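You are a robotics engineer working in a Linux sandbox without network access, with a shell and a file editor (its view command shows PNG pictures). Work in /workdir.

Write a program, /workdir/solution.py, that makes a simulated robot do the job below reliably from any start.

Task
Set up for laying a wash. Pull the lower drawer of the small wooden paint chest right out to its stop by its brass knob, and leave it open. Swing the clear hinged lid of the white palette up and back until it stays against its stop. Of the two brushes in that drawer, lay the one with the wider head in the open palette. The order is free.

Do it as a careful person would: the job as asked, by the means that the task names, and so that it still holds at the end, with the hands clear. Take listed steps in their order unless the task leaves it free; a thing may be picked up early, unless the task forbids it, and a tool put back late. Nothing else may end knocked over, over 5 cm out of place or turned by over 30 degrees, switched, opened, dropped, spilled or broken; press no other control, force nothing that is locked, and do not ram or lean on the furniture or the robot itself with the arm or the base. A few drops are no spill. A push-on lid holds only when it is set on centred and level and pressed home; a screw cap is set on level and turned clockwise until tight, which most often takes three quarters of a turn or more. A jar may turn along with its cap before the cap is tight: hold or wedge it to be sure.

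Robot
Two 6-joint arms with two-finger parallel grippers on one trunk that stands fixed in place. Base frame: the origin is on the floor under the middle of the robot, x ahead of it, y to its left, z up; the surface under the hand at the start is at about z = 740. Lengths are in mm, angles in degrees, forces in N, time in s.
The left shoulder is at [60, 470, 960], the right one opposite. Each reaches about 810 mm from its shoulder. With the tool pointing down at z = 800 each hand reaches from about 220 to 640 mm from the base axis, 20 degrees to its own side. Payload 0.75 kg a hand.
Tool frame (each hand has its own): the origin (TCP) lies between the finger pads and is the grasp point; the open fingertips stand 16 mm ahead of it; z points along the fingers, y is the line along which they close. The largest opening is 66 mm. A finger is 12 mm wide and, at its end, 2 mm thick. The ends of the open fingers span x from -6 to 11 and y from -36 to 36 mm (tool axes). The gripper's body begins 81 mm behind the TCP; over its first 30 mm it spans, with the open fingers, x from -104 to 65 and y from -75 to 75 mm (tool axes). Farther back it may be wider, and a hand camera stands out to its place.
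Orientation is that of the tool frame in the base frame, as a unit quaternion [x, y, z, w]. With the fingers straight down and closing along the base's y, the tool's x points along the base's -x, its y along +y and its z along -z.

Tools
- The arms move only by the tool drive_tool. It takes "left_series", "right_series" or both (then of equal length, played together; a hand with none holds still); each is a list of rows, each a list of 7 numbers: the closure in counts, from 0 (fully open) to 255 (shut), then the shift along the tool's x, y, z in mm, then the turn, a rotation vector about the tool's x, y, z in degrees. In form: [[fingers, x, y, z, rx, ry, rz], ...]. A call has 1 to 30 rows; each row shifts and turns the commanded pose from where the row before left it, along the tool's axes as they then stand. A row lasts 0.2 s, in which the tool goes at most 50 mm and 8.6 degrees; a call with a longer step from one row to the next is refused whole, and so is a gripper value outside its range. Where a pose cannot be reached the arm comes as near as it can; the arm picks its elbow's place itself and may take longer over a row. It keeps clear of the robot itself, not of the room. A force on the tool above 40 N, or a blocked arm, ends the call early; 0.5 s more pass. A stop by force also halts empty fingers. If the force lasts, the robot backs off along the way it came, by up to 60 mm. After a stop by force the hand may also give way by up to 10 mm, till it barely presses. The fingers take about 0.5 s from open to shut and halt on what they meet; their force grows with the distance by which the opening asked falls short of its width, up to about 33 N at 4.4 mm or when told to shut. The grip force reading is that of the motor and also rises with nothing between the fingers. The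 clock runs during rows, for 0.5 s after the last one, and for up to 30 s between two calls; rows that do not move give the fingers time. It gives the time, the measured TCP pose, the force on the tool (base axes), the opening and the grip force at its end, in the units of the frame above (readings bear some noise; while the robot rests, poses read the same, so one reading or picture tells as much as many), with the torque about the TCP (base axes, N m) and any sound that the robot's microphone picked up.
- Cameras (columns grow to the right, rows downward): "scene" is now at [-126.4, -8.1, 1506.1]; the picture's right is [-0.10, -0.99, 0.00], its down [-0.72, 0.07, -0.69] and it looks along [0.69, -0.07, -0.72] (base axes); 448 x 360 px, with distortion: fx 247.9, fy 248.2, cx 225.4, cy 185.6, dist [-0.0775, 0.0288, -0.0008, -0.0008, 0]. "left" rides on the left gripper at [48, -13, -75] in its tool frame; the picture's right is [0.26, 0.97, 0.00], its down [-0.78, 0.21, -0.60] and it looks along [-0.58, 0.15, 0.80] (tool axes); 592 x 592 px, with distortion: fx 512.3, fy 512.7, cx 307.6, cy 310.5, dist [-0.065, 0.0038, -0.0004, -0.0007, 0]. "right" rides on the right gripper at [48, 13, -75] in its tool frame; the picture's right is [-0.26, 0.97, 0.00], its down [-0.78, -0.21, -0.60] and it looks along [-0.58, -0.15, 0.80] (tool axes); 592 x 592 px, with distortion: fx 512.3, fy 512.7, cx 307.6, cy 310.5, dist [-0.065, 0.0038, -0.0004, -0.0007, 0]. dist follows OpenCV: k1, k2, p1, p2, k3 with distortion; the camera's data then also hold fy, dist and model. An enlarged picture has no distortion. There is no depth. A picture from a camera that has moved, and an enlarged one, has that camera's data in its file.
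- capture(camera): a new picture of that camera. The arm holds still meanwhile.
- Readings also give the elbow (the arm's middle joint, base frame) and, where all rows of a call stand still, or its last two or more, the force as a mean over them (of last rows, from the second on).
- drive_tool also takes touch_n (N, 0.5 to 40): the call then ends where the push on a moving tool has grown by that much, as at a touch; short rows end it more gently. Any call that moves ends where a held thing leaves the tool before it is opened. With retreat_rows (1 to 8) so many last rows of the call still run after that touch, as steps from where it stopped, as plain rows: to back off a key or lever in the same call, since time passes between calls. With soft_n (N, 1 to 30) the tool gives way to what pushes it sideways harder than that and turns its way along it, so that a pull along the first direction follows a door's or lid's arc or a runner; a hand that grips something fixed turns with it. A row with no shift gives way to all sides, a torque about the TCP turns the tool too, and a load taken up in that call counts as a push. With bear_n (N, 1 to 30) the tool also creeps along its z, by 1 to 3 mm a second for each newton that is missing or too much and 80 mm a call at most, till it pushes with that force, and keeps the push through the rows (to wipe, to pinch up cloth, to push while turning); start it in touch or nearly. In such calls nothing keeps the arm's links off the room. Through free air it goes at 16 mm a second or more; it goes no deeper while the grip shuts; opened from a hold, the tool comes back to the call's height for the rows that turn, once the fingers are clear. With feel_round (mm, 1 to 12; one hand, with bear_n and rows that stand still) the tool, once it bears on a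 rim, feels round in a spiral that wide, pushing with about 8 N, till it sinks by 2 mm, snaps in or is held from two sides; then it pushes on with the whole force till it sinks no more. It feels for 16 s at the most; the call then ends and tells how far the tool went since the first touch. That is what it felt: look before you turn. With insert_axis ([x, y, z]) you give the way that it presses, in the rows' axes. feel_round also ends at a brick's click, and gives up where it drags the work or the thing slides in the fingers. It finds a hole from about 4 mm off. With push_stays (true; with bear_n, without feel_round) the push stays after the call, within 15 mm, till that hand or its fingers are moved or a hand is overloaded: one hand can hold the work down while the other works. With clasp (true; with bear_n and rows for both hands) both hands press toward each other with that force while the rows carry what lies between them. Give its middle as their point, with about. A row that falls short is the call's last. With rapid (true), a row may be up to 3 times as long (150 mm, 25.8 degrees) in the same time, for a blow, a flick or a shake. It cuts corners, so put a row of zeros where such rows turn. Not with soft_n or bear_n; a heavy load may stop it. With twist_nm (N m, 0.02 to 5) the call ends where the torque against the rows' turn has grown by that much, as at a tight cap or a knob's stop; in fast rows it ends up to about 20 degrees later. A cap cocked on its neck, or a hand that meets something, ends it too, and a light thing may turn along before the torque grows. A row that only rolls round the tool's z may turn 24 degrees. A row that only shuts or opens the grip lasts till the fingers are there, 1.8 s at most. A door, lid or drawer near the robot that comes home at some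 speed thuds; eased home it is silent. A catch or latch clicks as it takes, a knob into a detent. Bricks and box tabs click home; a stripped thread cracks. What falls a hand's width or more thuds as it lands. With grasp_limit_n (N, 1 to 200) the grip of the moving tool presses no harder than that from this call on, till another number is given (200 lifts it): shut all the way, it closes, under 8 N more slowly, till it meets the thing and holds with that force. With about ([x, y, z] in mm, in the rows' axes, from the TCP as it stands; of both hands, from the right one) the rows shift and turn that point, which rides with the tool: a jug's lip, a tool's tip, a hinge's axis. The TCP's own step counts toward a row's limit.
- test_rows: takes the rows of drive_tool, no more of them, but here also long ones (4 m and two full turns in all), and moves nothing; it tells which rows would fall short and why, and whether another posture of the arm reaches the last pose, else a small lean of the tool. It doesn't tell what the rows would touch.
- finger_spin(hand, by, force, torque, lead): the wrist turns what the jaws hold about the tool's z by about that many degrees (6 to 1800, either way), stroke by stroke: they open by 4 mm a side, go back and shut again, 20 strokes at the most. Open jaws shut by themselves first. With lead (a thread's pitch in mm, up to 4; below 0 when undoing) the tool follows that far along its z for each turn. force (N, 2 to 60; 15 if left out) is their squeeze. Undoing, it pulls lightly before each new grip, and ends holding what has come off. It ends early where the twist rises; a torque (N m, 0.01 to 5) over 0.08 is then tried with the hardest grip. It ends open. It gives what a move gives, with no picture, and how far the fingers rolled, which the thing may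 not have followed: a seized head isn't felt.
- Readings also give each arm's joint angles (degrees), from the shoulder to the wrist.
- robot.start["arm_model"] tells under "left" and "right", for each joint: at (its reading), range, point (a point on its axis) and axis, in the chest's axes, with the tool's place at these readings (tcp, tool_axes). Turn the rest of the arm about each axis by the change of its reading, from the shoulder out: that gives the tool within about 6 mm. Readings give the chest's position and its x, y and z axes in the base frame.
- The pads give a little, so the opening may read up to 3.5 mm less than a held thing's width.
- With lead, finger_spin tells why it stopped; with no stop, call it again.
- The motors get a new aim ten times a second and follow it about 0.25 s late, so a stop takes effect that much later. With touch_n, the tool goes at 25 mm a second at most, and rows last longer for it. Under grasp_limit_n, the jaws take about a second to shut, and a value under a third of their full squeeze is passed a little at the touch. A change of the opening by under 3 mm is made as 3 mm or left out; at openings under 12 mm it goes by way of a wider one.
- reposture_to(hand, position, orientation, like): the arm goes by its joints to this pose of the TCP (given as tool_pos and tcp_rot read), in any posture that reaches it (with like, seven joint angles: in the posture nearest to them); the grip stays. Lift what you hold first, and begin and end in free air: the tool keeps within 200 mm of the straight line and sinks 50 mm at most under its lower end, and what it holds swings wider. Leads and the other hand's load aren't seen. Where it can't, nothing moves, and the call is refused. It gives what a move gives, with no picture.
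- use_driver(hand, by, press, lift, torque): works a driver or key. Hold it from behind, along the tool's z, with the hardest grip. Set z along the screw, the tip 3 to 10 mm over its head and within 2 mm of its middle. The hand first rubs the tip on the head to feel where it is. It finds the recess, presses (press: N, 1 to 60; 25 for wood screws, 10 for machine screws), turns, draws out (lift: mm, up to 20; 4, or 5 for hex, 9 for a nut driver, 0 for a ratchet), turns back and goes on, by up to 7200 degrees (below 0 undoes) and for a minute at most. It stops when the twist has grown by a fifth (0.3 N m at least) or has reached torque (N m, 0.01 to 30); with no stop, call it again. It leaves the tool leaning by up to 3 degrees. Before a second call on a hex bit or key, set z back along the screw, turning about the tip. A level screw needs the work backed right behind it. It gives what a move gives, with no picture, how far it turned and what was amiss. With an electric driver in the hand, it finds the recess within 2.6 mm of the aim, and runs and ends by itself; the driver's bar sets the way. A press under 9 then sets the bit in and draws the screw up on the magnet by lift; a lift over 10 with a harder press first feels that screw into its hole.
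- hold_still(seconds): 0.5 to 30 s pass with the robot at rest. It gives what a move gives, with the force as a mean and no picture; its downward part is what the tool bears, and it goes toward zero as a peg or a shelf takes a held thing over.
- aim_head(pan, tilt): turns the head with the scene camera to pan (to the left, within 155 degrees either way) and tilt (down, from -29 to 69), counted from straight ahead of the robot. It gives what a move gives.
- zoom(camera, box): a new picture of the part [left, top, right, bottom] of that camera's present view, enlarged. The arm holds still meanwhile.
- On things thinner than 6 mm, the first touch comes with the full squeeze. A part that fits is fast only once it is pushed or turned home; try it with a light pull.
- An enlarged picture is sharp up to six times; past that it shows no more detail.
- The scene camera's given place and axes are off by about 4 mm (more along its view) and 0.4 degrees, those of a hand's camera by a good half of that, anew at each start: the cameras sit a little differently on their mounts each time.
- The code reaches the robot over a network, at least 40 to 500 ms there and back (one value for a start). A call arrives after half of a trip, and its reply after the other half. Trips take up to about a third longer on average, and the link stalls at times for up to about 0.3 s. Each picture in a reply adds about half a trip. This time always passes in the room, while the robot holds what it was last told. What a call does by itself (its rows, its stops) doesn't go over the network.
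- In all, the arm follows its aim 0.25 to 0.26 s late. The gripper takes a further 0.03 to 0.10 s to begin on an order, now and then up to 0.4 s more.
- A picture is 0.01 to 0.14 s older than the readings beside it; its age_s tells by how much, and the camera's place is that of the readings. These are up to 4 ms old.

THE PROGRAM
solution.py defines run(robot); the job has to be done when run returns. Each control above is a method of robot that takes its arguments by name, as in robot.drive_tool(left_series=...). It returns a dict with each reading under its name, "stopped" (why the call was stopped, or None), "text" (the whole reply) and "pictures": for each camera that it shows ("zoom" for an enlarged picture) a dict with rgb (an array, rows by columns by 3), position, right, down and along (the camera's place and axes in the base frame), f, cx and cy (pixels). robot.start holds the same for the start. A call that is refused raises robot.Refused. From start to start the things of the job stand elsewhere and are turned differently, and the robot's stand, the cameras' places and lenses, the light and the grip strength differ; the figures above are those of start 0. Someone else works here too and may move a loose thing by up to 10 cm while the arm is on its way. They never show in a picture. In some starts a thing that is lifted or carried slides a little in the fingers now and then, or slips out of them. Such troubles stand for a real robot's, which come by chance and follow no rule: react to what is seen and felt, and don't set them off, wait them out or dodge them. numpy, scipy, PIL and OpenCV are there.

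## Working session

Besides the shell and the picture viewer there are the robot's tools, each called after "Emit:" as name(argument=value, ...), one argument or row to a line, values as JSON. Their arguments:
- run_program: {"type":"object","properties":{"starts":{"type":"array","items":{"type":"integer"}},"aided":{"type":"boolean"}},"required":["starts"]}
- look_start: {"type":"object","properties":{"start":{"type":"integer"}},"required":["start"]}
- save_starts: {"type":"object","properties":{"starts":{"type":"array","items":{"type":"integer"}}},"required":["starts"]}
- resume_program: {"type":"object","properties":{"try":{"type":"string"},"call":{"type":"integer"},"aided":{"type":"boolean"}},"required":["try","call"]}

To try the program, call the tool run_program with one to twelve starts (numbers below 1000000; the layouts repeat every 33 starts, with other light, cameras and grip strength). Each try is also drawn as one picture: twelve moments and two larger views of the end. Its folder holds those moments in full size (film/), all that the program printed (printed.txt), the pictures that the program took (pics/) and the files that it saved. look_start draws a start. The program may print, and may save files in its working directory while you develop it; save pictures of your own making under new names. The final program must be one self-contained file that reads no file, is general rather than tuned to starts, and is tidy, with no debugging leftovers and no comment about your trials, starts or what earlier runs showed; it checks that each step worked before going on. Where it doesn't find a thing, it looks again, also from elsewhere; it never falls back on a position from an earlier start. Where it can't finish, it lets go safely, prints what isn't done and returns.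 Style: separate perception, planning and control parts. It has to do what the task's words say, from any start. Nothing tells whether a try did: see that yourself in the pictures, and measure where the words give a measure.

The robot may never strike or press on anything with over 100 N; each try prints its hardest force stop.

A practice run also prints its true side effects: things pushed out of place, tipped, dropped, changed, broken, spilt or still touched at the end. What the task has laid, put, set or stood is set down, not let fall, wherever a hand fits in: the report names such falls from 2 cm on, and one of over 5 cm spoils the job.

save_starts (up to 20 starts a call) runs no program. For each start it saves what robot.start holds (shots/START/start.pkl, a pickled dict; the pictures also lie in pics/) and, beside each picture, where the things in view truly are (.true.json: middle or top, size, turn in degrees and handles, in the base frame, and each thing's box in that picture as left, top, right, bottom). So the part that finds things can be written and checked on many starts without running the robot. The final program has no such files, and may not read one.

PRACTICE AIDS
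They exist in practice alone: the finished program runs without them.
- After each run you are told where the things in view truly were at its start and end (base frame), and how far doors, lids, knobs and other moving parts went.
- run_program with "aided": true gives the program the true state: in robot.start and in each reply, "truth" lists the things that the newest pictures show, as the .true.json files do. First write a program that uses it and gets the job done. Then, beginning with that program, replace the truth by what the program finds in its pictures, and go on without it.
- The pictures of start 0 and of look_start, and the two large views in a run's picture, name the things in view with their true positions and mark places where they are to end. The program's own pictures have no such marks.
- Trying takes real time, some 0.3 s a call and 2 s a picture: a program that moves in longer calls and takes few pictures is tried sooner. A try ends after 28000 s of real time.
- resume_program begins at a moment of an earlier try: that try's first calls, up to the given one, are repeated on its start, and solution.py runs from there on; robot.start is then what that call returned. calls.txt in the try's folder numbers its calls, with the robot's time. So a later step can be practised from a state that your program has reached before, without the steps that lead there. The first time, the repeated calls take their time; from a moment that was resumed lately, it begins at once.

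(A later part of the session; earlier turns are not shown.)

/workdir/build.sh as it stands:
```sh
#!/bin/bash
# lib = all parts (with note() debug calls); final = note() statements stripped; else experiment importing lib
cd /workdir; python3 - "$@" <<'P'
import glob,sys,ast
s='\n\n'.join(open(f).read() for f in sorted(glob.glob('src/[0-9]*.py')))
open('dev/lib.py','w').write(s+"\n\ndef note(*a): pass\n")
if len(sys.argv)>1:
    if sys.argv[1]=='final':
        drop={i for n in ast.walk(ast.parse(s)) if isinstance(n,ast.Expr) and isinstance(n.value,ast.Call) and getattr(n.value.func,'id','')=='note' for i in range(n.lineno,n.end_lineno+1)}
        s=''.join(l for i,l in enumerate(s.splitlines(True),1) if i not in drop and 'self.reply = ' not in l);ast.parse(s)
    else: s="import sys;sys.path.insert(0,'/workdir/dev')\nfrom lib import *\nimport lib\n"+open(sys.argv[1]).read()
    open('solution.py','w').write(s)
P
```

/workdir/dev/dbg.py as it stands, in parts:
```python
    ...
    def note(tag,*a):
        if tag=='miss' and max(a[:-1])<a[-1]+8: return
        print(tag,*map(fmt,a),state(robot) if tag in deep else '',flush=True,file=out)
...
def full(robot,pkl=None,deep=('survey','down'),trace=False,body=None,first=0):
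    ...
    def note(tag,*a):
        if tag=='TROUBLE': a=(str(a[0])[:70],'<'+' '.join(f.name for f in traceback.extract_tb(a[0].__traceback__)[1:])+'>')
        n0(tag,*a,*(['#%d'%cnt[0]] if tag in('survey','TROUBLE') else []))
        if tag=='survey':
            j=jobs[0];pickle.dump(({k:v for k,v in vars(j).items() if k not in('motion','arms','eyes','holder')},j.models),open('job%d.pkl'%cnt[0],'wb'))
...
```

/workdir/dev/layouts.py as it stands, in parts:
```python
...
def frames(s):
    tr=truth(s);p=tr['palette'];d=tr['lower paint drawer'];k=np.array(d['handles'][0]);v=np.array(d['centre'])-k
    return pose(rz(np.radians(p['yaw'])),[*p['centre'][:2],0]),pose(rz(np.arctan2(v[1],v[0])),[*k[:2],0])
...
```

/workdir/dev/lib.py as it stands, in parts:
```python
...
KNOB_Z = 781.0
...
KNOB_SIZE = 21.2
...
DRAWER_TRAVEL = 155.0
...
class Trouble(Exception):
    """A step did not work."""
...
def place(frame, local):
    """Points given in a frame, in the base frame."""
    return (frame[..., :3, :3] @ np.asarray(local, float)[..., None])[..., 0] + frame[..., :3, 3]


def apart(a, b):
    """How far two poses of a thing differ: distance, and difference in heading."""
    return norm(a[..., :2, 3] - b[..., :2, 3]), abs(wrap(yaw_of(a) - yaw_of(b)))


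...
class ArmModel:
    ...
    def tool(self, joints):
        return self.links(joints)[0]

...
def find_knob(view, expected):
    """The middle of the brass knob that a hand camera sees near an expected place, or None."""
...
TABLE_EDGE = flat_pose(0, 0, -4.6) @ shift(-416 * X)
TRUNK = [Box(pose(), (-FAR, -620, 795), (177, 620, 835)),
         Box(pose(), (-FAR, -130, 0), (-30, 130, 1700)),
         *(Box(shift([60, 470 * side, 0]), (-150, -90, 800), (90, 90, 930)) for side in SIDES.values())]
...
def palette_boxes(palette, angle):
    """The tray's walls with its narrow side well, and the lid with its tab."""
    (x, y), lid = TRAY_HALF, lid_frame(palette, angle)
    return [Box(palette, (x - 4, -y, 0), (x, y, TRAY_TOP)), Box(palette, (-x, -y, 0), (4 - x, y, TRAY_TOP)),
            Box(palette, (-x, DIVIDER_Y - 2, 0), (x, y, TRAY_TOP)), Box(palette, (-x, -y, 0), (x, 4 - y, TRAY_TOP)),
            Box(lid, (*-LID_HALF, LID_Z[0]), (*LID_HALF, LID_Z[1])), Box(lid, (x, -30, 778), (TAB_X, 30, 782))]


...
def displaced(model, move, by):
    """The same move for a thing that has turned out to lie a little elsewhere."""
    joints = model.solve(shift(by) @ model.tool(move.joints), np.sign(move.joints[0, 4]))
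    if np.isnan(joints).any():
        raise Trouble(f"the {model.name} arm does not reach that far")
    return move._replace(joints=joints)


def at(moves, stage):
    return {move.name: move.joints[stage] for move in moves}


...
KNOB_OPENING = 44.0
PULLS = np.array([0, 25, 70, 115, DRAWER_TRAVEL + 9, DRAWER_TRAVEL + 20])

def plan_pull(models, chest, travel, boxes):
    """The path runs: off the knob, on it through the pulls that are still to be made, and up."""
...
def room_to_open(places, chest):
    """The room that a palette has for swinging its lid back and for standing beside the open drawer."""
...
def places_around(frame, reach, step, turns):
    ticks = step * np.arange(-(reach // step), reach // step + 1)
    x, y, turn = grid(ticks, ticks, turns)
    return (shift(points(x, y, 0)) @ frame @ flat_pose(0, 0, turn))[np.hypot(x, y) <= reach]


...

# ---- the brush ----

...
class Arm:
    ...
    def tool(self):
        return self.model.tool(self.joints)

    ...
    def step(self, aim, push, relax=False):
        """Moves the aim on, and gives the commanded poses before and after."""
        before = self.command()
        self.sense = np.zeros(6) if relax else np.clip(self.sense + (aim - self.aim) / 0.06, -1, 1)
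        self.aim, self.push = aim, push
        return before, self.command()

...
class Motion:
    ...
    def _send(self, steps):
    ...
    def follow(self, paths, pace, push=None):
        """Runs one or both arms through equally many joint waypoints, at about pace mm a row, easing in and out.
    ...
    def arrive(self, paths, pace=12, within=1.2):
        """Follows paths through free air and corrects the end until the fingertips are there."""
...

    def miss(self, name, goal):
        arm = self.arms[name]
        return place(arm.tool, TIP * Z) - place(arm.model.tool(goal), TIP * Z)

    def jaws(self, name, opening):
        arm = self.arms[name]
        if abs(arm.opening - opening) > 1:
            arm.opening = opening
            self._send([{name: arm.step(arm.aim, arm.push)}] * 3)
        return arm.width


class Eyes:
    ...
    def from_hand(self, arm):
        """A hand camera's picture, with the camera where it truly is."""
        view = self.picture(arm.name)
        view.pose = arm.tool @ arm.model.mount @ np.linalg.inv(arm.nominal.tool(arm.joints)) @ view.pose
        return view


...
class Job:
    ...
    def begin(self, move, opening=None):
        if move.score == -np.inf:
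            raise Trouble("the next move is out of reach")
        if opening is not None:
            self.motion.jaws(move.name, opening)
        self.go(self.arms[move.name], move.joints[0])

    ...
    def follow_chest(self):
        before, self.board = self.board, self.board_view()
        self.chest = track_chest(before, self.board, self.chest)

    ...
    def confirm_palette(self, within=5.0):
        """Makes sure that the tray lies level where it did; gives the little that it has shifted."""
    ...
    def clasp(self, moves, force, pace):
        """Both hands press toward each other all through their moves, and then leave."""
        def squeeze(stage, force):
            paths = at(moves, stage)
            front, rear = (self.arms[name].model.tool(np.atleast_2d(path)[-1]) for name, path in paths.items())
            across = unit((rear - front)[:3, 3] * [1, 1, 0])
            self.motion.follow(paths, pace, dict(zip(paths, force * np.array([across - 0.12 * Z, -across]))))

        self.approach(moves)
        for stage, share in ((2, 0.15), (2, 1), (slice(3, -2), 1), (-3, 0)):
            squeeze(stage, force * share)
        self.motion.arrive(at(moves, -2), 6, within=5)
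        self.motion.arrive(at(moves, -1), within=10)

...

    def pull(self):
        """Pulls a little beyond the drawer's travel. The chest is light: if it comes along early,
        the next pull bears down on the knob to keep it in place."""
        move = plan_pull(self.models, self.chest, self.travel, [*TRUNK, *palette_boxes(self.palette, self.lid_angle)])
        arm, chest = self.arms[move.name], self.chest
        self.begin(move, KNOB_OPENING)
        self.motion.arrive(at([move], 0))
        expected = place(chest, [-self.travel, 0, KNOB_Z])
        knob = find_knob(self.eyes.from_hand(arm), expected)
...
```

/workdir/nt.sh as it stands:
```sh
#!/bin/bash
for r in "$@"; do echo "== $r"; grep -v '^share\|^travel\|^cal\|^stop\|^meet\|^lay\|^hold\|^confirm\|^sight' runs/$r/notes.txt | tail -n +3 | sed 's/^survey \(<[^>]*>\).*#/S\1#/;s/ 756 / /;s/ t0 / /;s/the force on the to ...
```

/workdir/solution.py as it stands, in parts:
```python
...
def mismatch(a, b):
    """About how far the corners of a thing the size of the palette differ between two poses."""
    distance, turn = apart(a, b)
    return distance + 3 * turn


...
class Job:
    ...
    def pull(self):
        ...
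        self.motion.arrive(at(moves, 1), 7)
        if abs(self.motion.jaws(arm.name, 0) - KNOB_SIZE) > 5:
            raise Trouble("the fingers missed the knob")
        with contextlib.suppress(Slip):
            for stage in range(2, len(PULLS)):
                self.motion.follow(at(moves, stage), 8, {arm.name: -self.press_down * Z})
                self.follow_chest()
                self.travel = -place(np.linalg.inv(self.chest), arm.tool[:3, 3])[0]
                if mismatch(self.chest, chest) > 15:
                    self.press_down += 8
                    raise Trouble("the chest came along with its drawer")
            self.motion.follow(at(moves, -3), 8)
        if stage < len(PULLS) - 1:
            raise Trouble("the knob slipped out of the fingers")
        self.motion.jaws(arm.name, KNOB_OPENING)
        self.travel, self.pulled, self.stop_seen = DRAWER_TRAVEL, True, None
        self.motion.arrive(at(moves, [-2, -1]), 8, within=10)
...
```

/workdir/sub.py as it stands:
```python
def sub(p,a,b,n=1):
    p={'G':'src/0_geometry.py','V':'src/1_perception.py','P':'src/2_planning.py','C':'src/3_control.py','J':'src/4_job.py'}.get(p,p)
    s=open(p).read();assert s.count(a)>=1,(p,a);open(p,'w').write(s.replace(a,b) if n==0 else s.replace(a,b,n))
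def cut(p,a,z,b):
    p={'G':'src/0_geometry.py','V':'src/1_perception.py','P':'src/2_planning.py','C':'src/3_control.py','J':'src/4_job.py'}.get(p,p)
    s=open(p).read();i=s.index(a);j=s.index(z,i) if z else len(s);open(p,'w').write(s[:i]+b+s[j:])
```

```bash
cd /workdir; cat dev/dbg.py; ls runs/051_start35 runs/051_start35/pics | head -120; cat runs/051_start35/printed.txt
```

```text
from lib import *
np.set_printoptions(suppress=True,precision=1,linewidth=200)
def truth(robot,cam='scene'): return {t['name']:t for t in robot.capture(camera=cam)['truth']}
def pal(robot,cam='scene'):
    t=truth(robot,cam);p=t.get('palette',{});return '%s y%s t%s lid %s'%([int(v) for v in p.get('centre',[])],p.get('yaw'),p.get('tilt'),t.get('palette lid',{}).get('now'))
def setup(robot):
    j=Job(robot);j.park();j.eyes.turn(5,52);j.palette=j.find_palette();j.chest=j.find_chest()
    print('cal',[round(j.calibrate(n),2) for n in SIDES]);j.palette=j.find_palette()
    return j
import pickle
def save(j,name='state'): pickle.dump((j.models,j.palette,j.chest,j.lid_angle,j.travel,getattr(j,'home',None)),open(name+'.pkl','wb'))
def restore(robot,f):
    if 'scene' not in robot.start.get('pictures',{}): robot.start['pictures']=robot.capture(camera='scene')['pictures']
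    if 'left_tool_pos' not in robot.start: robot.start.update({k:v for k,v in robot.hold_still(seconds=.5).items() if k!='pictures'})
    j=Job(robot);ms,j.palette,j.chest,j.lid_angle,j.travel,j.home=pickle.load(open('/workdir/'+f,'rb'))
    for n in ms: j.arms[n].model=ms[n]
    return j
import lib
def fmt(a):
    if isinstance(a,Move): return '%s%.0f'%(a.name[0],a.score)
    if isinstance(a,np.ndarray) and a.shape==(4,4): return '<%.0f %.0f y%.1f>'%(*a[:2,3],yaw_of(a))
    if isinstance(a,(list,tuple,np.ndarray)) and np.ndim(a if isinstance(a,np.ndarray) else [0])>0: return '['+' '.join(map(fmt,a))+']'
    if isinstance(a,(float,np.floating,np.ndarray)): return '%.2f'%a if abs(a)<1 else '%.1f'%a
    return str(a)
def state(robot):
    r=robot.capture(camera='scene');t={x['name']:x for x in r.get('truth',[])};p=t.get('palette',{})
    return 'T[%s y%s t%s lid %s dr %s]'%(' '.join('%.0f'%v for v in p.get('centre',[])),p.get('yaw'),p.get('tilt'),t.get('palette lid',{}).get('now'),t.get('lower paint drawer',{}).get('now'))
def notes(robot,deep=(),out=None):
    def note(tag,*a):
        if tag=='miss' and max(a[:-1])<a[-1]+8: return
        print(tag,*map(fmt,a),state(robot) if tag in deep else '',flush=True,file=out)
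    lib.note=note;return note
import traceback
def full(robot,pkl=None,deep=('survey','down'),trace=False,body=None,first=0):
    out=open('notes.txt','w');jobs=[];cnt=[first]
    if pkl:
        if 'scene' not in robot.start.get('pictures',{}): robot.start['pictures']=robot.capture(camera='scene')['pictures']
        if 'left_tool_pos' not in robot.start: robot.start.update({k:v for k,v in robot.hold_still(seconds=.5).items() if k!='pictures'})
    init=Job.__init__
    def i2(self,r):
        init(self,r);jobs.append(self)
        if pkl:
            d,ms=pickle.load(open('/workdir/runs/'+pkl,'rb'));vars(self).update(d)
            for n in ms:
                if ms[n].offsets.any(): self.arms[n].model=ms[n]
    Job.__init__=i2
    class R:
        def __getattr__(s,k):
            v=getattr(robot,k)
            if k in('start','Refused'): return v
            cnt[0]+=1;return v
    n0=notes(R(),(*deep,'f') if 'truth' in robot.start else (),out)
    def note(tag,*a):
        if tag=='TROUBLE': a=(str(a[0])[:70],'<'+' '.join(f.name for f in traceback.extract_tb(a[0].__traceback__)[1:])+'>')
        n0(tag,*a,*(['#%d'%cnt[0]] if tag in('survey','TROUBLE') else []))
        if tag=='survey':
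            j=jobs[0];pickle.dump(({k:v for k,v in vars(j).items() if k not in('motion','arms','eyes','holder')},j.models),open('job%d.pkl'%cnt[0],'wb'))
    lib.note=note
    if trace:
        f0=Motion.follow
        def f1(m,paths,pace,push=None):
            try: f0(m,paths,pace,push)
            finally: note('f',*[x for n,p in paths.items() for x in (n[0],np.round(m.miss(n,np.atleast_2d(p)[-1])).astype(int).tolist(),'q',np.round(m.arms[n].joints).astype(int).tolist(),'F',np.round(m.reply[n+'_contact_force']).astype(int).tolist())],[f.name+str(f.lineno) for f in traceback.extract_stack() if f.filename.endswith('lib.py') and f.name not in('run','arrive')][-2:])
        Motion.follow=f1
    if body: body(Job(R()),note)
    else: lib.run(R())
runs/051_start35:
calls.txt
film
film.png
pics
printed.txt
solution.py

runs/051_start35/pics:
000_left.json
000_left.png
000_right.json
000_right.png
000_scene.json
000_scene.png
008_scene.json
008_scene.png
009_zoom.json
009_zoom.png
010_scene.json
010_scene.png
011_zoom.json
011_zoom.png
012_zoom.json
012_zoom.png
013_zoom.json
013_zoom.png
014_zoom.json
014_zoom.png
015_zoom.json
015_zoom.png
016_scene.json
016_scene.png
017_zoom.json
017_zoom.png
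018_zoom.json
018_zoom.png
019_zoom.json
019_zoom.png
023_left.json
023_left.png
030_left.json
030_left.png
039_left.json
039_left.png
045_left.json
045_left.png
055_left.json
055_left.png
061_left.json
061_left.png
065_zoom.json
065_zoom.png
066_zoom.json
066_zoom.png
067_zoom.json
067_zoom.png
068_zoom.json
068_zoom.png
069_scene.json
069_scene.png
070_zoom.json
070_zoom.png
071_zoom.json
071_zoom.png
072_zoom.json
072_zoom.png
076_right.json
076_right.png
083_right.json
083_right.png
088_right.json
088_right.png
094_right.json
094_right.png
102_right.json
102_right.png
107_right.json
107_right.png
112_zoom.json
112_zoom.png
113_zoom.json
113_zoom.png
114_zoom.json
114_zoom.png
115_zoom.json
115_zoom.png
116_scene.json
116_scene.png
117_zoom.json
117_zoom.png
118_zoom.json
118_zoom.png
119_zoom.json
119_zoom.png
125_zoom.json
125_zoom.png
131_zoom.json
131_zoom.png
145_zoom.json
145_zoom.png
146_zoom.json
146_zoom.png
147_zoom.json
147_zoom.png
148_scene.json
148_scene.png
149_zoom.json
149_zoom.png
150_zoom.json
150_zoom.png
151_zoom.json
151_zoom.png
157_zoom.json
157_zoom.png
162_zoom.json
162_zoom.png
179_zoom.json
179_zoom.png
180_zoom.json
Trouble: stopped in row 11 (left hand): the force on the tool passed its limit at 40 N (the readings are from after the stop); the commanded pose is now the measured one
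Done.
```

```bash
cd /workdir; cut -c1-170 runs/051_start35/calls.txt | sed -n '100,200p'
```

```text
100 310.9 s drive_tool
101 313.4 s drive_tool
102 313.8 s zoom
103 319.1 s drive_tool
104 321.6 s drive_tool
105 325.3 s drive_tool
106 329.8 s drive_tool
107 332.3 s drive_tool
108 337.0 s drive_tool
109 341.1 s drive_tool
110 345.1 s drive_tool
111 349.8 s drive_tool
112 354.5 s drive_tool
113 360.0 s drive_tool
114 360.3 s zoom
115 361.0 s zoom
116 361.6 s zoom
117 362.1 s capture
118 363.4 s zoom
119 364.6 s zoom
120 365.1 s zoom
121 370.4 s drive_tool
122 375.1 s drive_tool
123 380.4 s drive_tool
124 386.6 s drive_tool
125 387.0 s zoom
126 392.6 s drive_tool
127 395.1 s drive_tool
128 397.6 s drive_tool
129 400.1 s drive_tool
130 400.5 s zoom
131 405.8 s drive_tool
132 408.9 s drive_tool
133 413.4 s drive_tool
134 418.0 s drive_tool
135 423.4 s drive_tool
136 426.7 s drive_tool
137 430.8 s drive_tool
138 436.2 s drive_tool
139 440.1 s drive_tool
140 444.9 s drive_tool
141 449.2 s drive_tool
142 453.6 s drive_tool
143 458.4 s drive_tool
144 458.8 s zoom
145 459.5 s zoom
146 460.2 s zoom
147 460.7 s capture
148 462.0 s zoom
149 463.0 s zoom
150 463.5 s zoom
151 468.4 s drive_tool
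152 473.2 s drive_tool
153 473.5 s zoom
154 479.6 s drive_tool
155 482.1 s drive_tool
156 484.6 s drive_tool
157 484.9 s zoom
158 489.8 s drive_tool
159 492.7 s drive_tool
160 495.2 s drive_tool
161 497.7 s drive_tool
162 501.8 s drive_tool
163 506.7 s drive_tool
164 507.0 s zoom
165 512.7 s drive_tool
166 518.0 s drive_tool
167 524.1 s drive_tool
168 528.9 s drive_tool
169 532.8 s drive_tool
170 537.5 s drive_tool
171 537.8 s zoom
172 538.5 s zoom
173 539.1 s zoom
174 539.6 s capture
175 541.0 s zoom
176 542.2 s zoom
177 542.7 s zoom
178 544.6 s drive_tool
179 547.5 s drive_tool
180 552.4 s drive_tool
181 558.1 s drive_tool
182 561.0 s drive_tool
183 563.5 s drive_tool
184 566.0 s drive_tool
185 568.5 s drive_tool
186 571.0 s drive_tool
187 571.4 s capture
188 572.0 s zoom
189 576.0 s drive_tool
190 580.7 s drive_tool
191 583.2 s drive_tool
192 585.7 s drive_tool
193 588.2 s drive_tool
194 589.8 s drive_tool
195 594.1 s drive_tool
196 594.5 s zoom
197 600.0 s drive_tool
198 600.4 s zoom
199 605.5 s drive_tool
200 605.9 s zoom
```

```bash
cd /workdir; cp solution.py bak/solution_ctx5.py; python3 - <<'E'
from sub import *
sub('J','''                if mismatch(self.chest, chest) > 15:''','''                note("pulling", stage, self.travel, mismatch(self.chest, chest), arm.width, self.motion.reply[arm.name + "_contact_force"])
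                if mismatch(self.chest, chest) > 15:''')
E
cat > dev/e_run2.py <<'E'
from dbg import *
def run(robot): full(robot,deep=('survey','down','pulling','pulled'))
E
./build.sh dev/e_run2.py; sed -n '200,225p' runs/051_start35/calls.txt
```

```text
200 605.9 s zoom
201 610.1 s drive_tool
202 611.8 s drive_tool
203 618.1 s drive_tool
204 621.0 s drive_tool
205 626.1 s drive_tool
206 632.0 s drive_tool
207 634.7 s drive_tool
208 635.1 s zoom
209 635.8 s zoom
210 636.3 s zoom
211 636.9 s zoom
212 637.4 s zoom
213 638.0 s zoom
214 638.9 s zoom
215 641.5 s drive_tool
216 646.2 s drive_tool
217 651.8 s drive_tool
218 654.4 s drive_tool
219 656.9 s drive_tool
220 659.4 s drive_tool
221 661.9 s drive_tool
222 662.2 s capture
223 664.1 s drive_tool
224 668.4 s drive_tool
225 670.8 s drive_tool
```

Emit:
run_program(
  starts=[35,6],
  aided=true,
)

```text
start 35: the program ran to its end; ended at 740 s after 264 calls; force stops 0; side effects: none; picture: runs/052_start35/film.png
truly, at the start (base frame, mm): lower paint drawer middle [785.0, -240.0, 769.0], slid to 0.0 (shut 0.0, open 155.0); palette lid middle [386.0, 111.0, 784.0], turned to -0.0 degrees (shut 0.0, open 109.0); palette middle [389.0, 111.0, 756.0], turned -172.0 degrees
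truly, at the end (base frame, mm): lower paint drawer middle [626.0, -256.0, 769.0], slid to 154.8 (shut 0.0, open 155.0); palette lid middle [558.0, 177.0, 853.0], turned to 109.0 degrees (shut 0.0, open 109.0); wide wash brush middle [383.0, 127.0, 750.0], turned -99.0 degrees; palette middle [390.0, 110.0, 756.0], turned -158.0 degrees
truly, parts that move: lower paint drawer slides from 0 (shut) to 155 (open) mm: 0 at the start, 0 to 155 on the way, 154.8 at the end; palette lid turns from 0 (shut) to 109 (open) degrees: -0 at the start, -0 to 109 on the way, 109 at the end; upper paint drawer slides from 0 (shut) to 155 (open) mm: 0 at the start, 0 to 0 on the way, 0 at the end
Done.

start 6: the program ran to its end; ended at 346 s after 215 calls; force stops 0; side effects: lower drawer was not taken as far as it goes; picture: runs/052_start6/film.png
truly, at the start (base frame, mm): lower paint drawer middle [796.0, 385.0, 769.0], slid to 0.0 (shut 0.0, open 155.0); palette lid middle [290.0, 368.0, 784.0], turned to -0.0 degrees (shut 0.0, open 109.0); palette middle [291.0, 366.0, 756.0], turned 107.0 degrees
truly, at the end (base frame, mm): lower paint drawer middle [796.0, 385.0, 769.0], slid to 0.0 (shut 0.0, open 155.0); palette lid middle [291.0, 370.0, 784.0], turned to -0.0 degrees (shut 0.0, open 109.0); palette middle [292.0, 367.0, 756.0], turned 107.0 degrees; sponge middle [361.0, 813.0, 756.0]
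truly, parts that move: lower paint drawer slides from 0 (shut) to 155 (open) mm: 0 at the start, 0 to 0 on the way, 0 at the end; palette lid turns from 0 (shut) to 109 (open) degrees: -0 at the start, -0 to -0 on the way, -0 at the end; upper paint drawer slides from 0 (shut) to 155 (open) mm: 0 at the start, 0 to 0 on the way, 0 at the end
Trouble: there is no place where the palette can stand open
Trouble: there is no place where the palette can stand open
Trouble: there is no place where the palette can stand open
Trouble: there is no place where the palette can stand open
Trouble: there is no place where the palette can stand open
Trouble: there is no place where the palette can stand open
Trouble: there is no place where the palette can stand open
Trouble: there is no place where the palette can stand open
Trouble: there is no place where the palette can stand open
Trouble: there is no place where the palette can stand open
Trouble: there is no place where the palette can stand open
Trouble: there is no place where the palette can stand open
Not done: the lid is not open; the drawer is not pulled out; the wide brush is not in the palette
```

```bash
cd /workdir; N=40 ./nt.sh 052_start35; head -20 runs/052_start6/notes.txt | cut -c1-160
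```

```text
== 052_start35
S<390 112 y-171.5>#94 T[389 111 y-172.0 lid -0.0 dr 0.0]
shove <390 112 y-159.5> [r22 l23] 
S<391 112 y-159.0>#123 T[390 111 y-159.0 lid -0.0 dr 0.0]
pry [r23 l23] 
S<391 112 y-158.2>#155 T[391 111 y-158.0 lid 2.6 dr 0.0]
swing [l17] 
S<391 111 y-157.9>#183 T[390 110 y-158.0 lid 109.0 dr 0.0]
pulling 2 29.5 0.00 20.8 [20.4 8.4 -7.4] T[390 110 y-158.0 lid 109.0 dr 24.4]
pulling 3 73.8 0.00 20.8 [17.1 8.7 -9.4] T[390 110 y-158.0 lid 109.0 dr 68.7]
pulling 4 117.3 0.00 20.8 [17.6 9.2 -4.0] T[390 110 y-158.0 lid 109.0 dr 112.3]
pulling 5 159.4 4.1 20.6 [22.2 7.7 -7.5] T[390 110 y-158.0 lid 109.0 dr 155.0]
pulled r27 [-1.5 -1.3 -4.4] 159.4 4.1 20.6 T[390 110 y-158.0 lid 109.0 dr 155.0]
S<391 111 y-157.9>#220 T[390 110 y-158.0 lid 109.0 dr 155.0]
brush <608 -227 y-84.0> 762.0 21.0 
pick r6 -4.5 
floor [-3.2 0.09 -1.7] 
down [0.78 0.49 3.3] T[390 110 y-158.0 lid 109.0 dr 154.8]
S<391 111 y-157.9>#260 T[390 110 y-158.0 lid 109.0 dr 154.8]
brush <388 160 y-98.0> 750.0 22.0 
share 0.43 <632 821 y-37.0> <618 806 y-37.8> 
share 0.68 <299 363 y-73.0> <293 362 y107.1> 
share 0.68 <293 362 y107.1> <293 361 y107.1> 
travel 0.22 0.05 
survey <293 361 y107.1> <726 297 y50.0> 1.00 -2.0 #18 T[291 366 756 y107.0 t0 lid -0.0 dr 0.0]
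confirm 0.70 1.7 1.6 
cal 0.82 
share 0.69 <294 362 y107.4> <294 362 y107.4> 
travel 0.22 0.05 
survey <294 362 y107.4> <726 297 y50.0> 1.00 -2.0 #61 T[292 366 756 y107.0 t0 lid -0.0 dr 0.0]
confirm 0.69 0.31 0.31 
cal 0.92 
share 0.67 <294 362 y107.4> <294 362 y107.5> 
travel 0.23 0.05 
survey <294 362 y107.5> <725 298 y50.0> 1.00 -2.0 #92 T[292 367 756 y107.0 t0 lid -0.0 dr 0.0]
TROUBLE there is no place where the palette can stand open <unlatch plan_open_place> #93 
share 0.68 <294 362 y107.4> <294 362 y107.5> 
travel 0.22 0.04 
survey <294 362 y107.5> <727 297 y50.0> 1.00 -1.0 #102 T[292 367 756 y107.0 t0 lid -0.0 dr 0.0]
TROUBLE there is no place where the palette can stand open <unlatch plan_open_place> #103 
```

View /workdir/runs/052_start6/film.png

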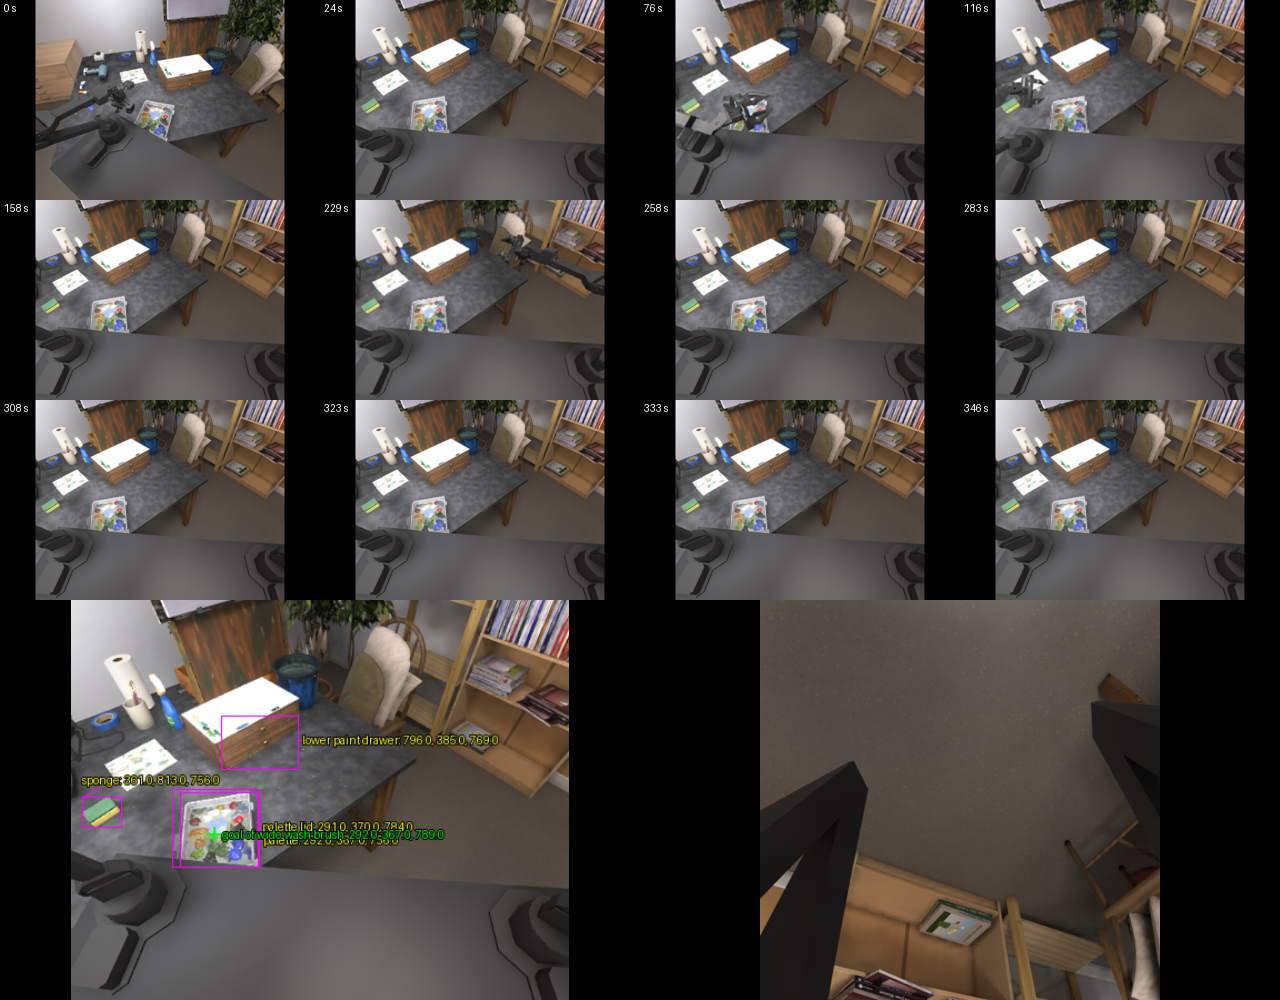

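```bash
cd /workdir; for r in runs/04[468]_* runs/050_*; do echo "$(basename $r) $(grep '^pry\|^swing\|^TROUBLE\|^shove' $r/notes.txt | sed 's/^pry.*/P/;s/^swing.*/W/;s/^shove.*/s/;s/^TROUBLE.*force.*<\(.*\)>.*/F/;s/^TROUBLE.*<[a-z_]* \([a-z_]*\).*/!\1/;s/^TROUBLE.*</!/' | tr '\n' ' ')"; done
```

```text
044_start11 s P W !pull> #252  !pull> #269  !arrive !arrive F !arrive !arrive !pull> #354  !pull> #371  
044_start12 P W 
044_start3 s P W !follow !follow !pick !pick !pull> #364  !pull> #383  !pull> #404  !pull> #423  !pull> #442  
044_start4 s F P s W s P s W !pull> #393  !pull> #444  !pull> #461  !pull> #513  !pull> #530  !pull> #584  !pull> #601  !pull> #655  
044_start5 P s W 
044_start7 s P F P F P s s !shove s !shove s !shove s !shove s !shove s !shove s !shove 
046_start11 s F F s F F s P W !pull> #286  
046_start13 P s W 
046_start17 !confirm_palette !confirm_palette !confirm_palette !confirm_palette !confirm_palette !confirm_palette !confirm_palette !confirm_palette !confirm_palette 
046_start3 s P W !hand_over !pick !pick 
046_start4 s F P s W 
046_start7 s P s W 
048_start17 s s P F P W 
048_start18 P W !pick !pick !pick !pick !pick !pick !pick !pick !pick !pick !pick !pick 
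048_start19 P s W 
048_start20 s P F P s W 
048_start21 s F P F P F s P s W s P s W 
048_start23 s !shove P s W 
048_start24 s P s W 
048_start25 P s W !pull> #194  
048_start26 s !shove s s P W 
048_start27 P W 
050_start0 P s W 
050_start21 s P s W 
050_start22 P s W 
050_start23 s !shove P F P s W 
050_start26 s P s W 
050_start28 s P W P F P W !pull> #296  
050_start29 P W 
050_start31 P F P W 
050_start32 s P F P s s W 
050_start9 P s W 
```

```bash
cd /workdir; python3 - <<'E'
from sub import *
sub('P','PULLS = np.array([0, 25, 70, 115, DRAWER_TRAVEL + 9, DRAWER_TRAVEL + 20])','PULLS = np.r_[0, 25, 70, 115, DRAWER_TRAVEL + np.arange(0, 21, 4)]')
cut('J','    def pull(self):','    # ---- the brush ----','''    def take_knob(self):
        move = plan_pull(self.models, self.chest, self.travel, [*TRUNK, *palette_boxes(self.palette, self.lid_angle)])
        arm = self.arms[move.name]
        self.begin(move, KNOB_OPENING)
        self.motion.arrive(at([move], 0))
        expected = place(self.chest, [-self.travel, 0, KNOB_Z])
        knob = find_knob(self.eyes.from_hand(arm), expected)
        if knob is None:
            raise Trouble("the knob is not where it was")
        self.confirm_palette()
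        move = displaced(arm.model, move, knob - expected)
        self.motion.arrive(at([move], 1), 7)
        if abs(self.motion.jaws(arm.name, 0) - KNOB_SIZE) > 5:
            raise Trouble("the fingers missed the knob")
        note("knob", move, knob - expected)
        return move

    def draw_to_stop(self, move):
        """Pulls until the light chest begins to come along, or the hand gets no farther.
        If the chest comes along early, the next pull bears down on the knob to keep it in place."""
        arm, chests, travels = self.arms[move.name], [self.chest], [self.travel]
        for stage in range(2, len(PULLS) + 1):
            self.motion.follow(at([move], stage), 8, {arm.name: -self.press_down * Z})
            self.follow_chest()
            self.travel = -place(np.linalg.inv(self.chest), arm.tool[:3, 3])[0]
            travels.append(self.travel)
            note("pulling", stage, self.travel, mismatch(self.chest, chests[0]), arm.width)
            if self.travel < DRAWER_TRAVEL - 12:
                chests.append(self.chest)
            elif mismatch(self.chest, chests[-1]) > 1.5 or (stage > 6 and self.travel - travels[-3] < 2):
                return
            if mismatch(self.chest, chests[0]) > 15:
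                self.press_down += 8
                raise Trouble("the chest came along with its drawer")
        raise Trouble("the drawer has not come to its stop")

    def pull(self):
        move = self.take_knob()
        self.draw_to_stop(move)
        self.motion.rest(move.name)
        self.motion.jaws(move.name, KNOB_OPENING)
        self.travel, self.pulled, self.stop_seen = DRAWER_TRAVEL, True, None
        self.motion.arrive(at([move], [-2, -1]), 8, within=10)

''')
sub('C','''    def miss(self, name, goal):''','''    def rest(self, name):
        """Ends an arm's push and leaves it to the friction in its joints."""
        arm = self.arms[name]
        self._send([{name: arm.step(arm.aim, np.zeros(3), relax=True)}])

    def miss(self, name, goal):''')
sub('J','''        for stage, share in ((2, 0.15), (2, 1), (slice(3, -2), 1), (-3, 0)):
            squeeze(stage, force * share)
''','''        squeeze(2, 0.15 * force)
        self.motion.rest(moves[1].name)
        for stage, share in ((2, 1), (slice(3, -2), 1), (-3, 0)):
            squeeze(stage, share * force)
''')
E
cat dev/t_plan.py; cat dev/layouts.py | head -40; N=14 ./nt.sh 050_start9 050_start0 050_start21 050_start23 050_start26
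```

```text
from lib import *
from layouts import frames
import sys,time
ms={n:ArmModel(n) for n in SIDES}
sc=lambda mv:' '.join('%s%.0f'%(m.name[0],m.score) for m in mv)
rel=lambda a,b:'(%4.0f %4.0f %3.0f)'%(*(a-b)[:2,3],wrap(yaw_of(a)-yaw_of(b)))
def one(s):
    p,c=frames(s);B=[*TRUNK,*chest_boxes(c),*drawer_boxes(c,0)];t=time.time()
    o='%2d %4.0f %4.0f %4.0f '%(s,*p[:2,3],yaw_of(p))
    try:
        e=plan_open_place(ms,p,p,c,B);o+='end'+rel(e,p)
        y=plan_pry_place(ms,p,e,c,B);o+=' pry'+rel(y,p)
        e=plan_open_place(ms,y,p,c,B);o+=' end'+rel(e,p)+' d%.0f room%.0f'%(apart(e,p)[0],room_to_open(e,c))
        o+=' | pry '+sc(plan_pry(ms,y,B))+(lambda r:' %s '%('DRAWER1' if r[0] else 'lid1')+sc(r[1]))(plan_opening(ms,e,c))
        for a,b in ((p,y),(y,e)):
            if sum(apart(a,b))>1:o+=' shove '+sc(plan_shove(ms,a,b,B))
    except Trouble as x: o+=' '+str(x)
    return o+' %.0fs'%(time.time()-t)
if __name__=='__main__':
    from multiprocessing import Pool
    for r in Pool(2).imap(one,[int(a) for a in sys.argv[1:]] or range(33)): print(r,flush=True)
import json,glob,cv2
from kin import *
def truth(s):
    tr={}
    for f in glob.glob('/workdir/shots/%d/pics/*.true.json'%s):
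        j=json.load(open(f));j=j if isinstance(j,list) else j.get('things',j)
        tr.update({t['name']:t for t in j})
    return tr
def frames(s):
    tr=truth(s);p=tr['palette'];d=tr['lower paint drawer'];k=np.array(d['handles'][0]);v=np.array(d['centre'])-k
    return pose(rz(np.radians(p['yaw'])),[*p['centre'][:2],0]),pose(rz(np.arctan2(v[1],v[0])),[*k[:2],0])
if __name__=='__main__':
    ims=[]
    for s in range(35):
        im=np.full((230,280,3),255,np.uint8)
        if s<33:
            P,C=frames(s)
            def box(F,x0,x1,y0,y1,col):
                p=np.array([[x0,y0,0,1],[x1,y0,0,1],[x1,y1,0,1],[x0,y1,0,1]])@F.T
                cv2.polylines(im,[np.c_[140-p[:,1]/4,245-p[:,0]/4].round().astype(np.int32)],True,col)
            box(np.eye(4),0,176,-600,600,(0,0,0));box(P,-107,107,-156,156,(255,0,0));box(P,107,127,-30,30,(255,0,0));box(P,-222,-134,-161,161,(0,170,0))
            box(C,19,262,-195,195,(0,80,160));box(C,-136,19,-183,183,(0,0,255));box(C,-163,-136,-10,10,(0,0,255))
            cv2.putText(im,str(s),(5,20),0,.6,(0,0,0))
        ims.append(im)
    cv2.imwrite('v/a.png',np.vstack([np.hstack(ims[i:i+5]) for i in range(0,35,5)]))
== 050_start9
S<401 28 y106.6>#89 T[405 29 y107.0 lid -0.0 dr 0.0]
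pry [l21 r22] 
S<401 32 y106.1>#119 T[405 33 y106.0 lid 2.6 dr 0.0]
shove <377 68 y120.6> [l23 r21] 
S<376 68 y121.4>#149 T[380 68 y122.0 lid 2.6 dr 0.0]
swing [l25 r40] 
S<372 71 y123.0>#197 T[376 72 y123.0 lid 109.0 dr 0.0]
pulled r24 [2.3 1.8 -0.86] 155.8 3.0 18.9 
S<372 71 y123.0>#234 T[376 72 y123.0 lid 109.0 dr 155.0]
brush <551 -230 y-86.0> 762.0 26.8 
pick r9 0.50 
floor [-1.5 0.10 2.2] 
down [0.91 2.7 3.5] T[376 72 y123.0 lid 109.0 dr 154.2]
S<372 71 y123.0>#274 T[376 72 y123.0 lid 109.0 dr 154.2]
== 050_start0
S<453 -68 y175.3>#89 T[447 -77 y175.0 lid -0.0 dr 0.0]
pry [l15 r22] 
S<454 -68 y175.0>#121 T[447 -77 y175.0 lid 2.6 dr 0.0]
shove <409 -52 y159.3> [l21 r22] 
S<408 -51 y159.3>#151 T[402 -61 y159.0 lid 2.6 dr 0.0]
pulled r17 [-1.2 1.1 -1.6] 159.8 6.1 19.9 
S<408 -51 y159.3>#183 T[402 -61 y159.0 lid 2.6 dr 155.0]
swing [r17] 
S<407 -50 y159.0>#210 T[402 -59 y159.0 lid 109.0 dr 155.0]
brush <659 -269 y-86.0> 762.0 24.0 
pick r4 -0.50 
floor [-2.9 -0.86 0.89] 
down [0.34 -0.32 0.50] T[402 -59 y159.0 lid 109.0 dr 153.5]
S<406 -48 y158.9>#249 T[401 -58 y159.0 lid 109.0 dr 153.5]
== 050_start21
S<374 -28 y12.3>#84 T[371 -26 y12.0 lid -0.0 dr 0.0]
shove <374 -28 y24.3> [l23 r22] 
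S<371 -30 y23.9>#112 T[368 -28 y24.0 lid -0.0 dr 0.0]
pry [l21 r23] 
S<372 -30 y25.3>#143 T[369 -28 y25.0 lid 2.6 dr 0.0]
shove <362 -32 y0.3> [l23 r15] 
S<360 -32 y-0.1>#173 T[357 -31 y0.0 lid 2.6 dr 0.0]
swing [l19] 
S<360 -33 y-0.2>#201 T[357 -31 y0.0 lid 109.0 dr 0.0]
pulled r26 [2.1 1.5 0.05] 156.3 3.0 20.7 
S<360 -33 y-0.2>#239 T[357 -31 y0.0 lid 109.0 dr 155.0]
brush <568 -236 y92.0> 750.0 28.0 
brush <560 -227 y-84.0> 762.0 26.4 
pick r10 1.5 
== 050_start23
S<414 7 y-10.9>#85 T[414 -7 y-11.0 lid -0.0 dr 0.0]
shove <414 7 y-22.9> [r23 l23] 
TROUBLE the palette does not lie as it did <unlatch shove clasp approach confirm_palette> #96 
S<346 -53 y-10.4>#110 T[346 -67 y-10.0 lid -0.0 dr 0.0]
pry [r20 l20] 
TROUBLE stopped in row 9 (left hand): force a <unlatch clasp squeeze follow _send> #127 
S<346 -51 y-10.2>#143 T[346 -65 y-10.0 lid -0.0 dr 0.0]
pry [r20 l20] 
S<344 -51 y-11.7>#181 T[344 -65 y-12.0 lid 2.6 dr 0.0]
shove <378 11 y-8.8> [r23 l20] 
S<376 13 y-8.6>#212 T[376 -1 y-9.0 lid 2.6 dr 0.0]
swing [l18] 
S<376 12 y-8.9>#245 T[376 -2 y-9.0 lid 109.0 dr 0.0]
pulled r27 [0.96 -0.13 -2.4] 156.2 4.0 21.4 
== 050_start26
S<390 -33 y-89.8>#87 T[391 -35 y-90.0 lid -0.0 dr 0.0]
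shove <390 -33 y-113.8> [r18 l4] 
S<381 -34 y-109.9>#118 T[381 -36 y-110.0 lid -0.0 dr 0.0]
pry [r21 l20] 
S<380 -35 y-109.3>#148 T[380 -38 y-109.0 lid 2.6 dr 0.0]
shove <370 -5 y-105.8> [r23 l14] 
S<364 -3 y-103.7>#175 T[365 -6 y-104.0 lid 2.6 dr 0.0]
swing [r30 l38] 
S<361 -27 y-102.8>#226 T[362 -29 y-103.0 lid 109.0 dr 0.0]
pulled r26 [3.1 0.75 -0.61] 154.0 5.1 20.7 
S<361 -27 y-102.8>#259 T[362 -29 y-103.0 lid 109.0 dr 155.0]
brush <603 -223 y-84.0> 762.0 22.0 
pick r7 0.00 
floor [-1.7 -1.4 1.9] 
```

```bash
cd /workdir; ./build.sh; cd dev; cat > t_room.py <<'E'
from lib import *
from layouts import frames
import sys
ims=[]
for s in (0,9,8,6,21,23,26,13):
    P,C=frames(s)
    im=np.full((330,380,3),255,np.uint8)
    def box(F,x0,x1,y0,y1,col):
        p=np.array([[x0,y0,0,1],[x1,y0,0,1],[x1,y1,0,1],[x0,y1,0,1]])@F.T
        cv2.polylines(im,[np.c_[190-p[:,1]/3,330-p[:,0]/3].round().astype(np.int32)],True,col)
    box(np.eye(4),0,176,-600,600,(0,0,0));box(P,-107,107,-156,156,(255,0,0));box(P,107,127,-30,30,(255,0,0));box(P,-170,-134,-161,161,(0,170,0))
    box(C,19,262,-195,195,(0,80,160));box(C,-136,19,-183,183,(0,0,255));box(C,-163,-136,-10,10,(0,0,255));box(C@TABLE_EDGE,0,1,-900,900,(128,128,128))
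    cv2.putText(im,str(s),(5,20),0,.6,(0,0,0));ims.append(im)
    pl=places_around(P,60,4,np.arange(-28,29,2));r=room_to_open(pl,C);d,t=apart(pl,P)
    print(s,[(k,int(r[d<=k].max()),int(t[d<=k][r[d<=k].argmax()])) for k in (0,10,20,30,35,40,44,48)])
cv2.imwrite('../v/a.png',np.vstack([np.hstack(ims[:4]),np.hstack(ims[4:])]))
E
OMP_NUM_THREADS=1 python3 t_room.py
```

```text
0 [(0, -35, 16), (10, -26, 16), (20, -15, 18), (30, -6, 16), (35, -1, 16), (40, 4, 18), (44, 7, 16), (48, 11, 16)]
9 [(0, -45, 16), (10, -36, 16), (20, -25, 16), (30, -16, 16), (35, -11, 16), (40, -5, 16), (44, -2, 16), (48, 0, 16)]
8 [(0, -94, 8), (10, -87, 2), (20, -86, 2), (30, -85, 2), (35, -85, 2), (40, -85, 2), (44, -85, 2), (48, -85, 2)]
6 [(0, -48, 16), (10, -40, 16), (20, -28, 16), (30, -20, 16), (35, -16, 16), (40, -8, 16), (44, -4, 16), (48, 0, 16)]
21 [(0, 2, 16), (10, 6, 12), (20, 6, 12), (30, 6, 12), (35, 6, 12), (40, 6, 12), (44, 6, 12), (48, 6, 12)]
23 [(0, -13, 28), (10, -6, 28), (20, -2, 28), (30, 0, 28), (35, 1, 28), (40, 2, 26), (44, 5, 28), (48, 5, 28)]
26 [(0, -8, 26), (10, -4, 28), (20, 5, 16), (30, 12, 6), (35, 13, 2), (40, 15, 0), (44, 15, 0), (48, 17, 20)]
13 [(0, -4, 16), (10, 1, 18), (20, 8, 24), (30, 16, 24), (35, 19, 22), (40, 23, 22), (44, 26, 24), (48, 28, 26)]
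```

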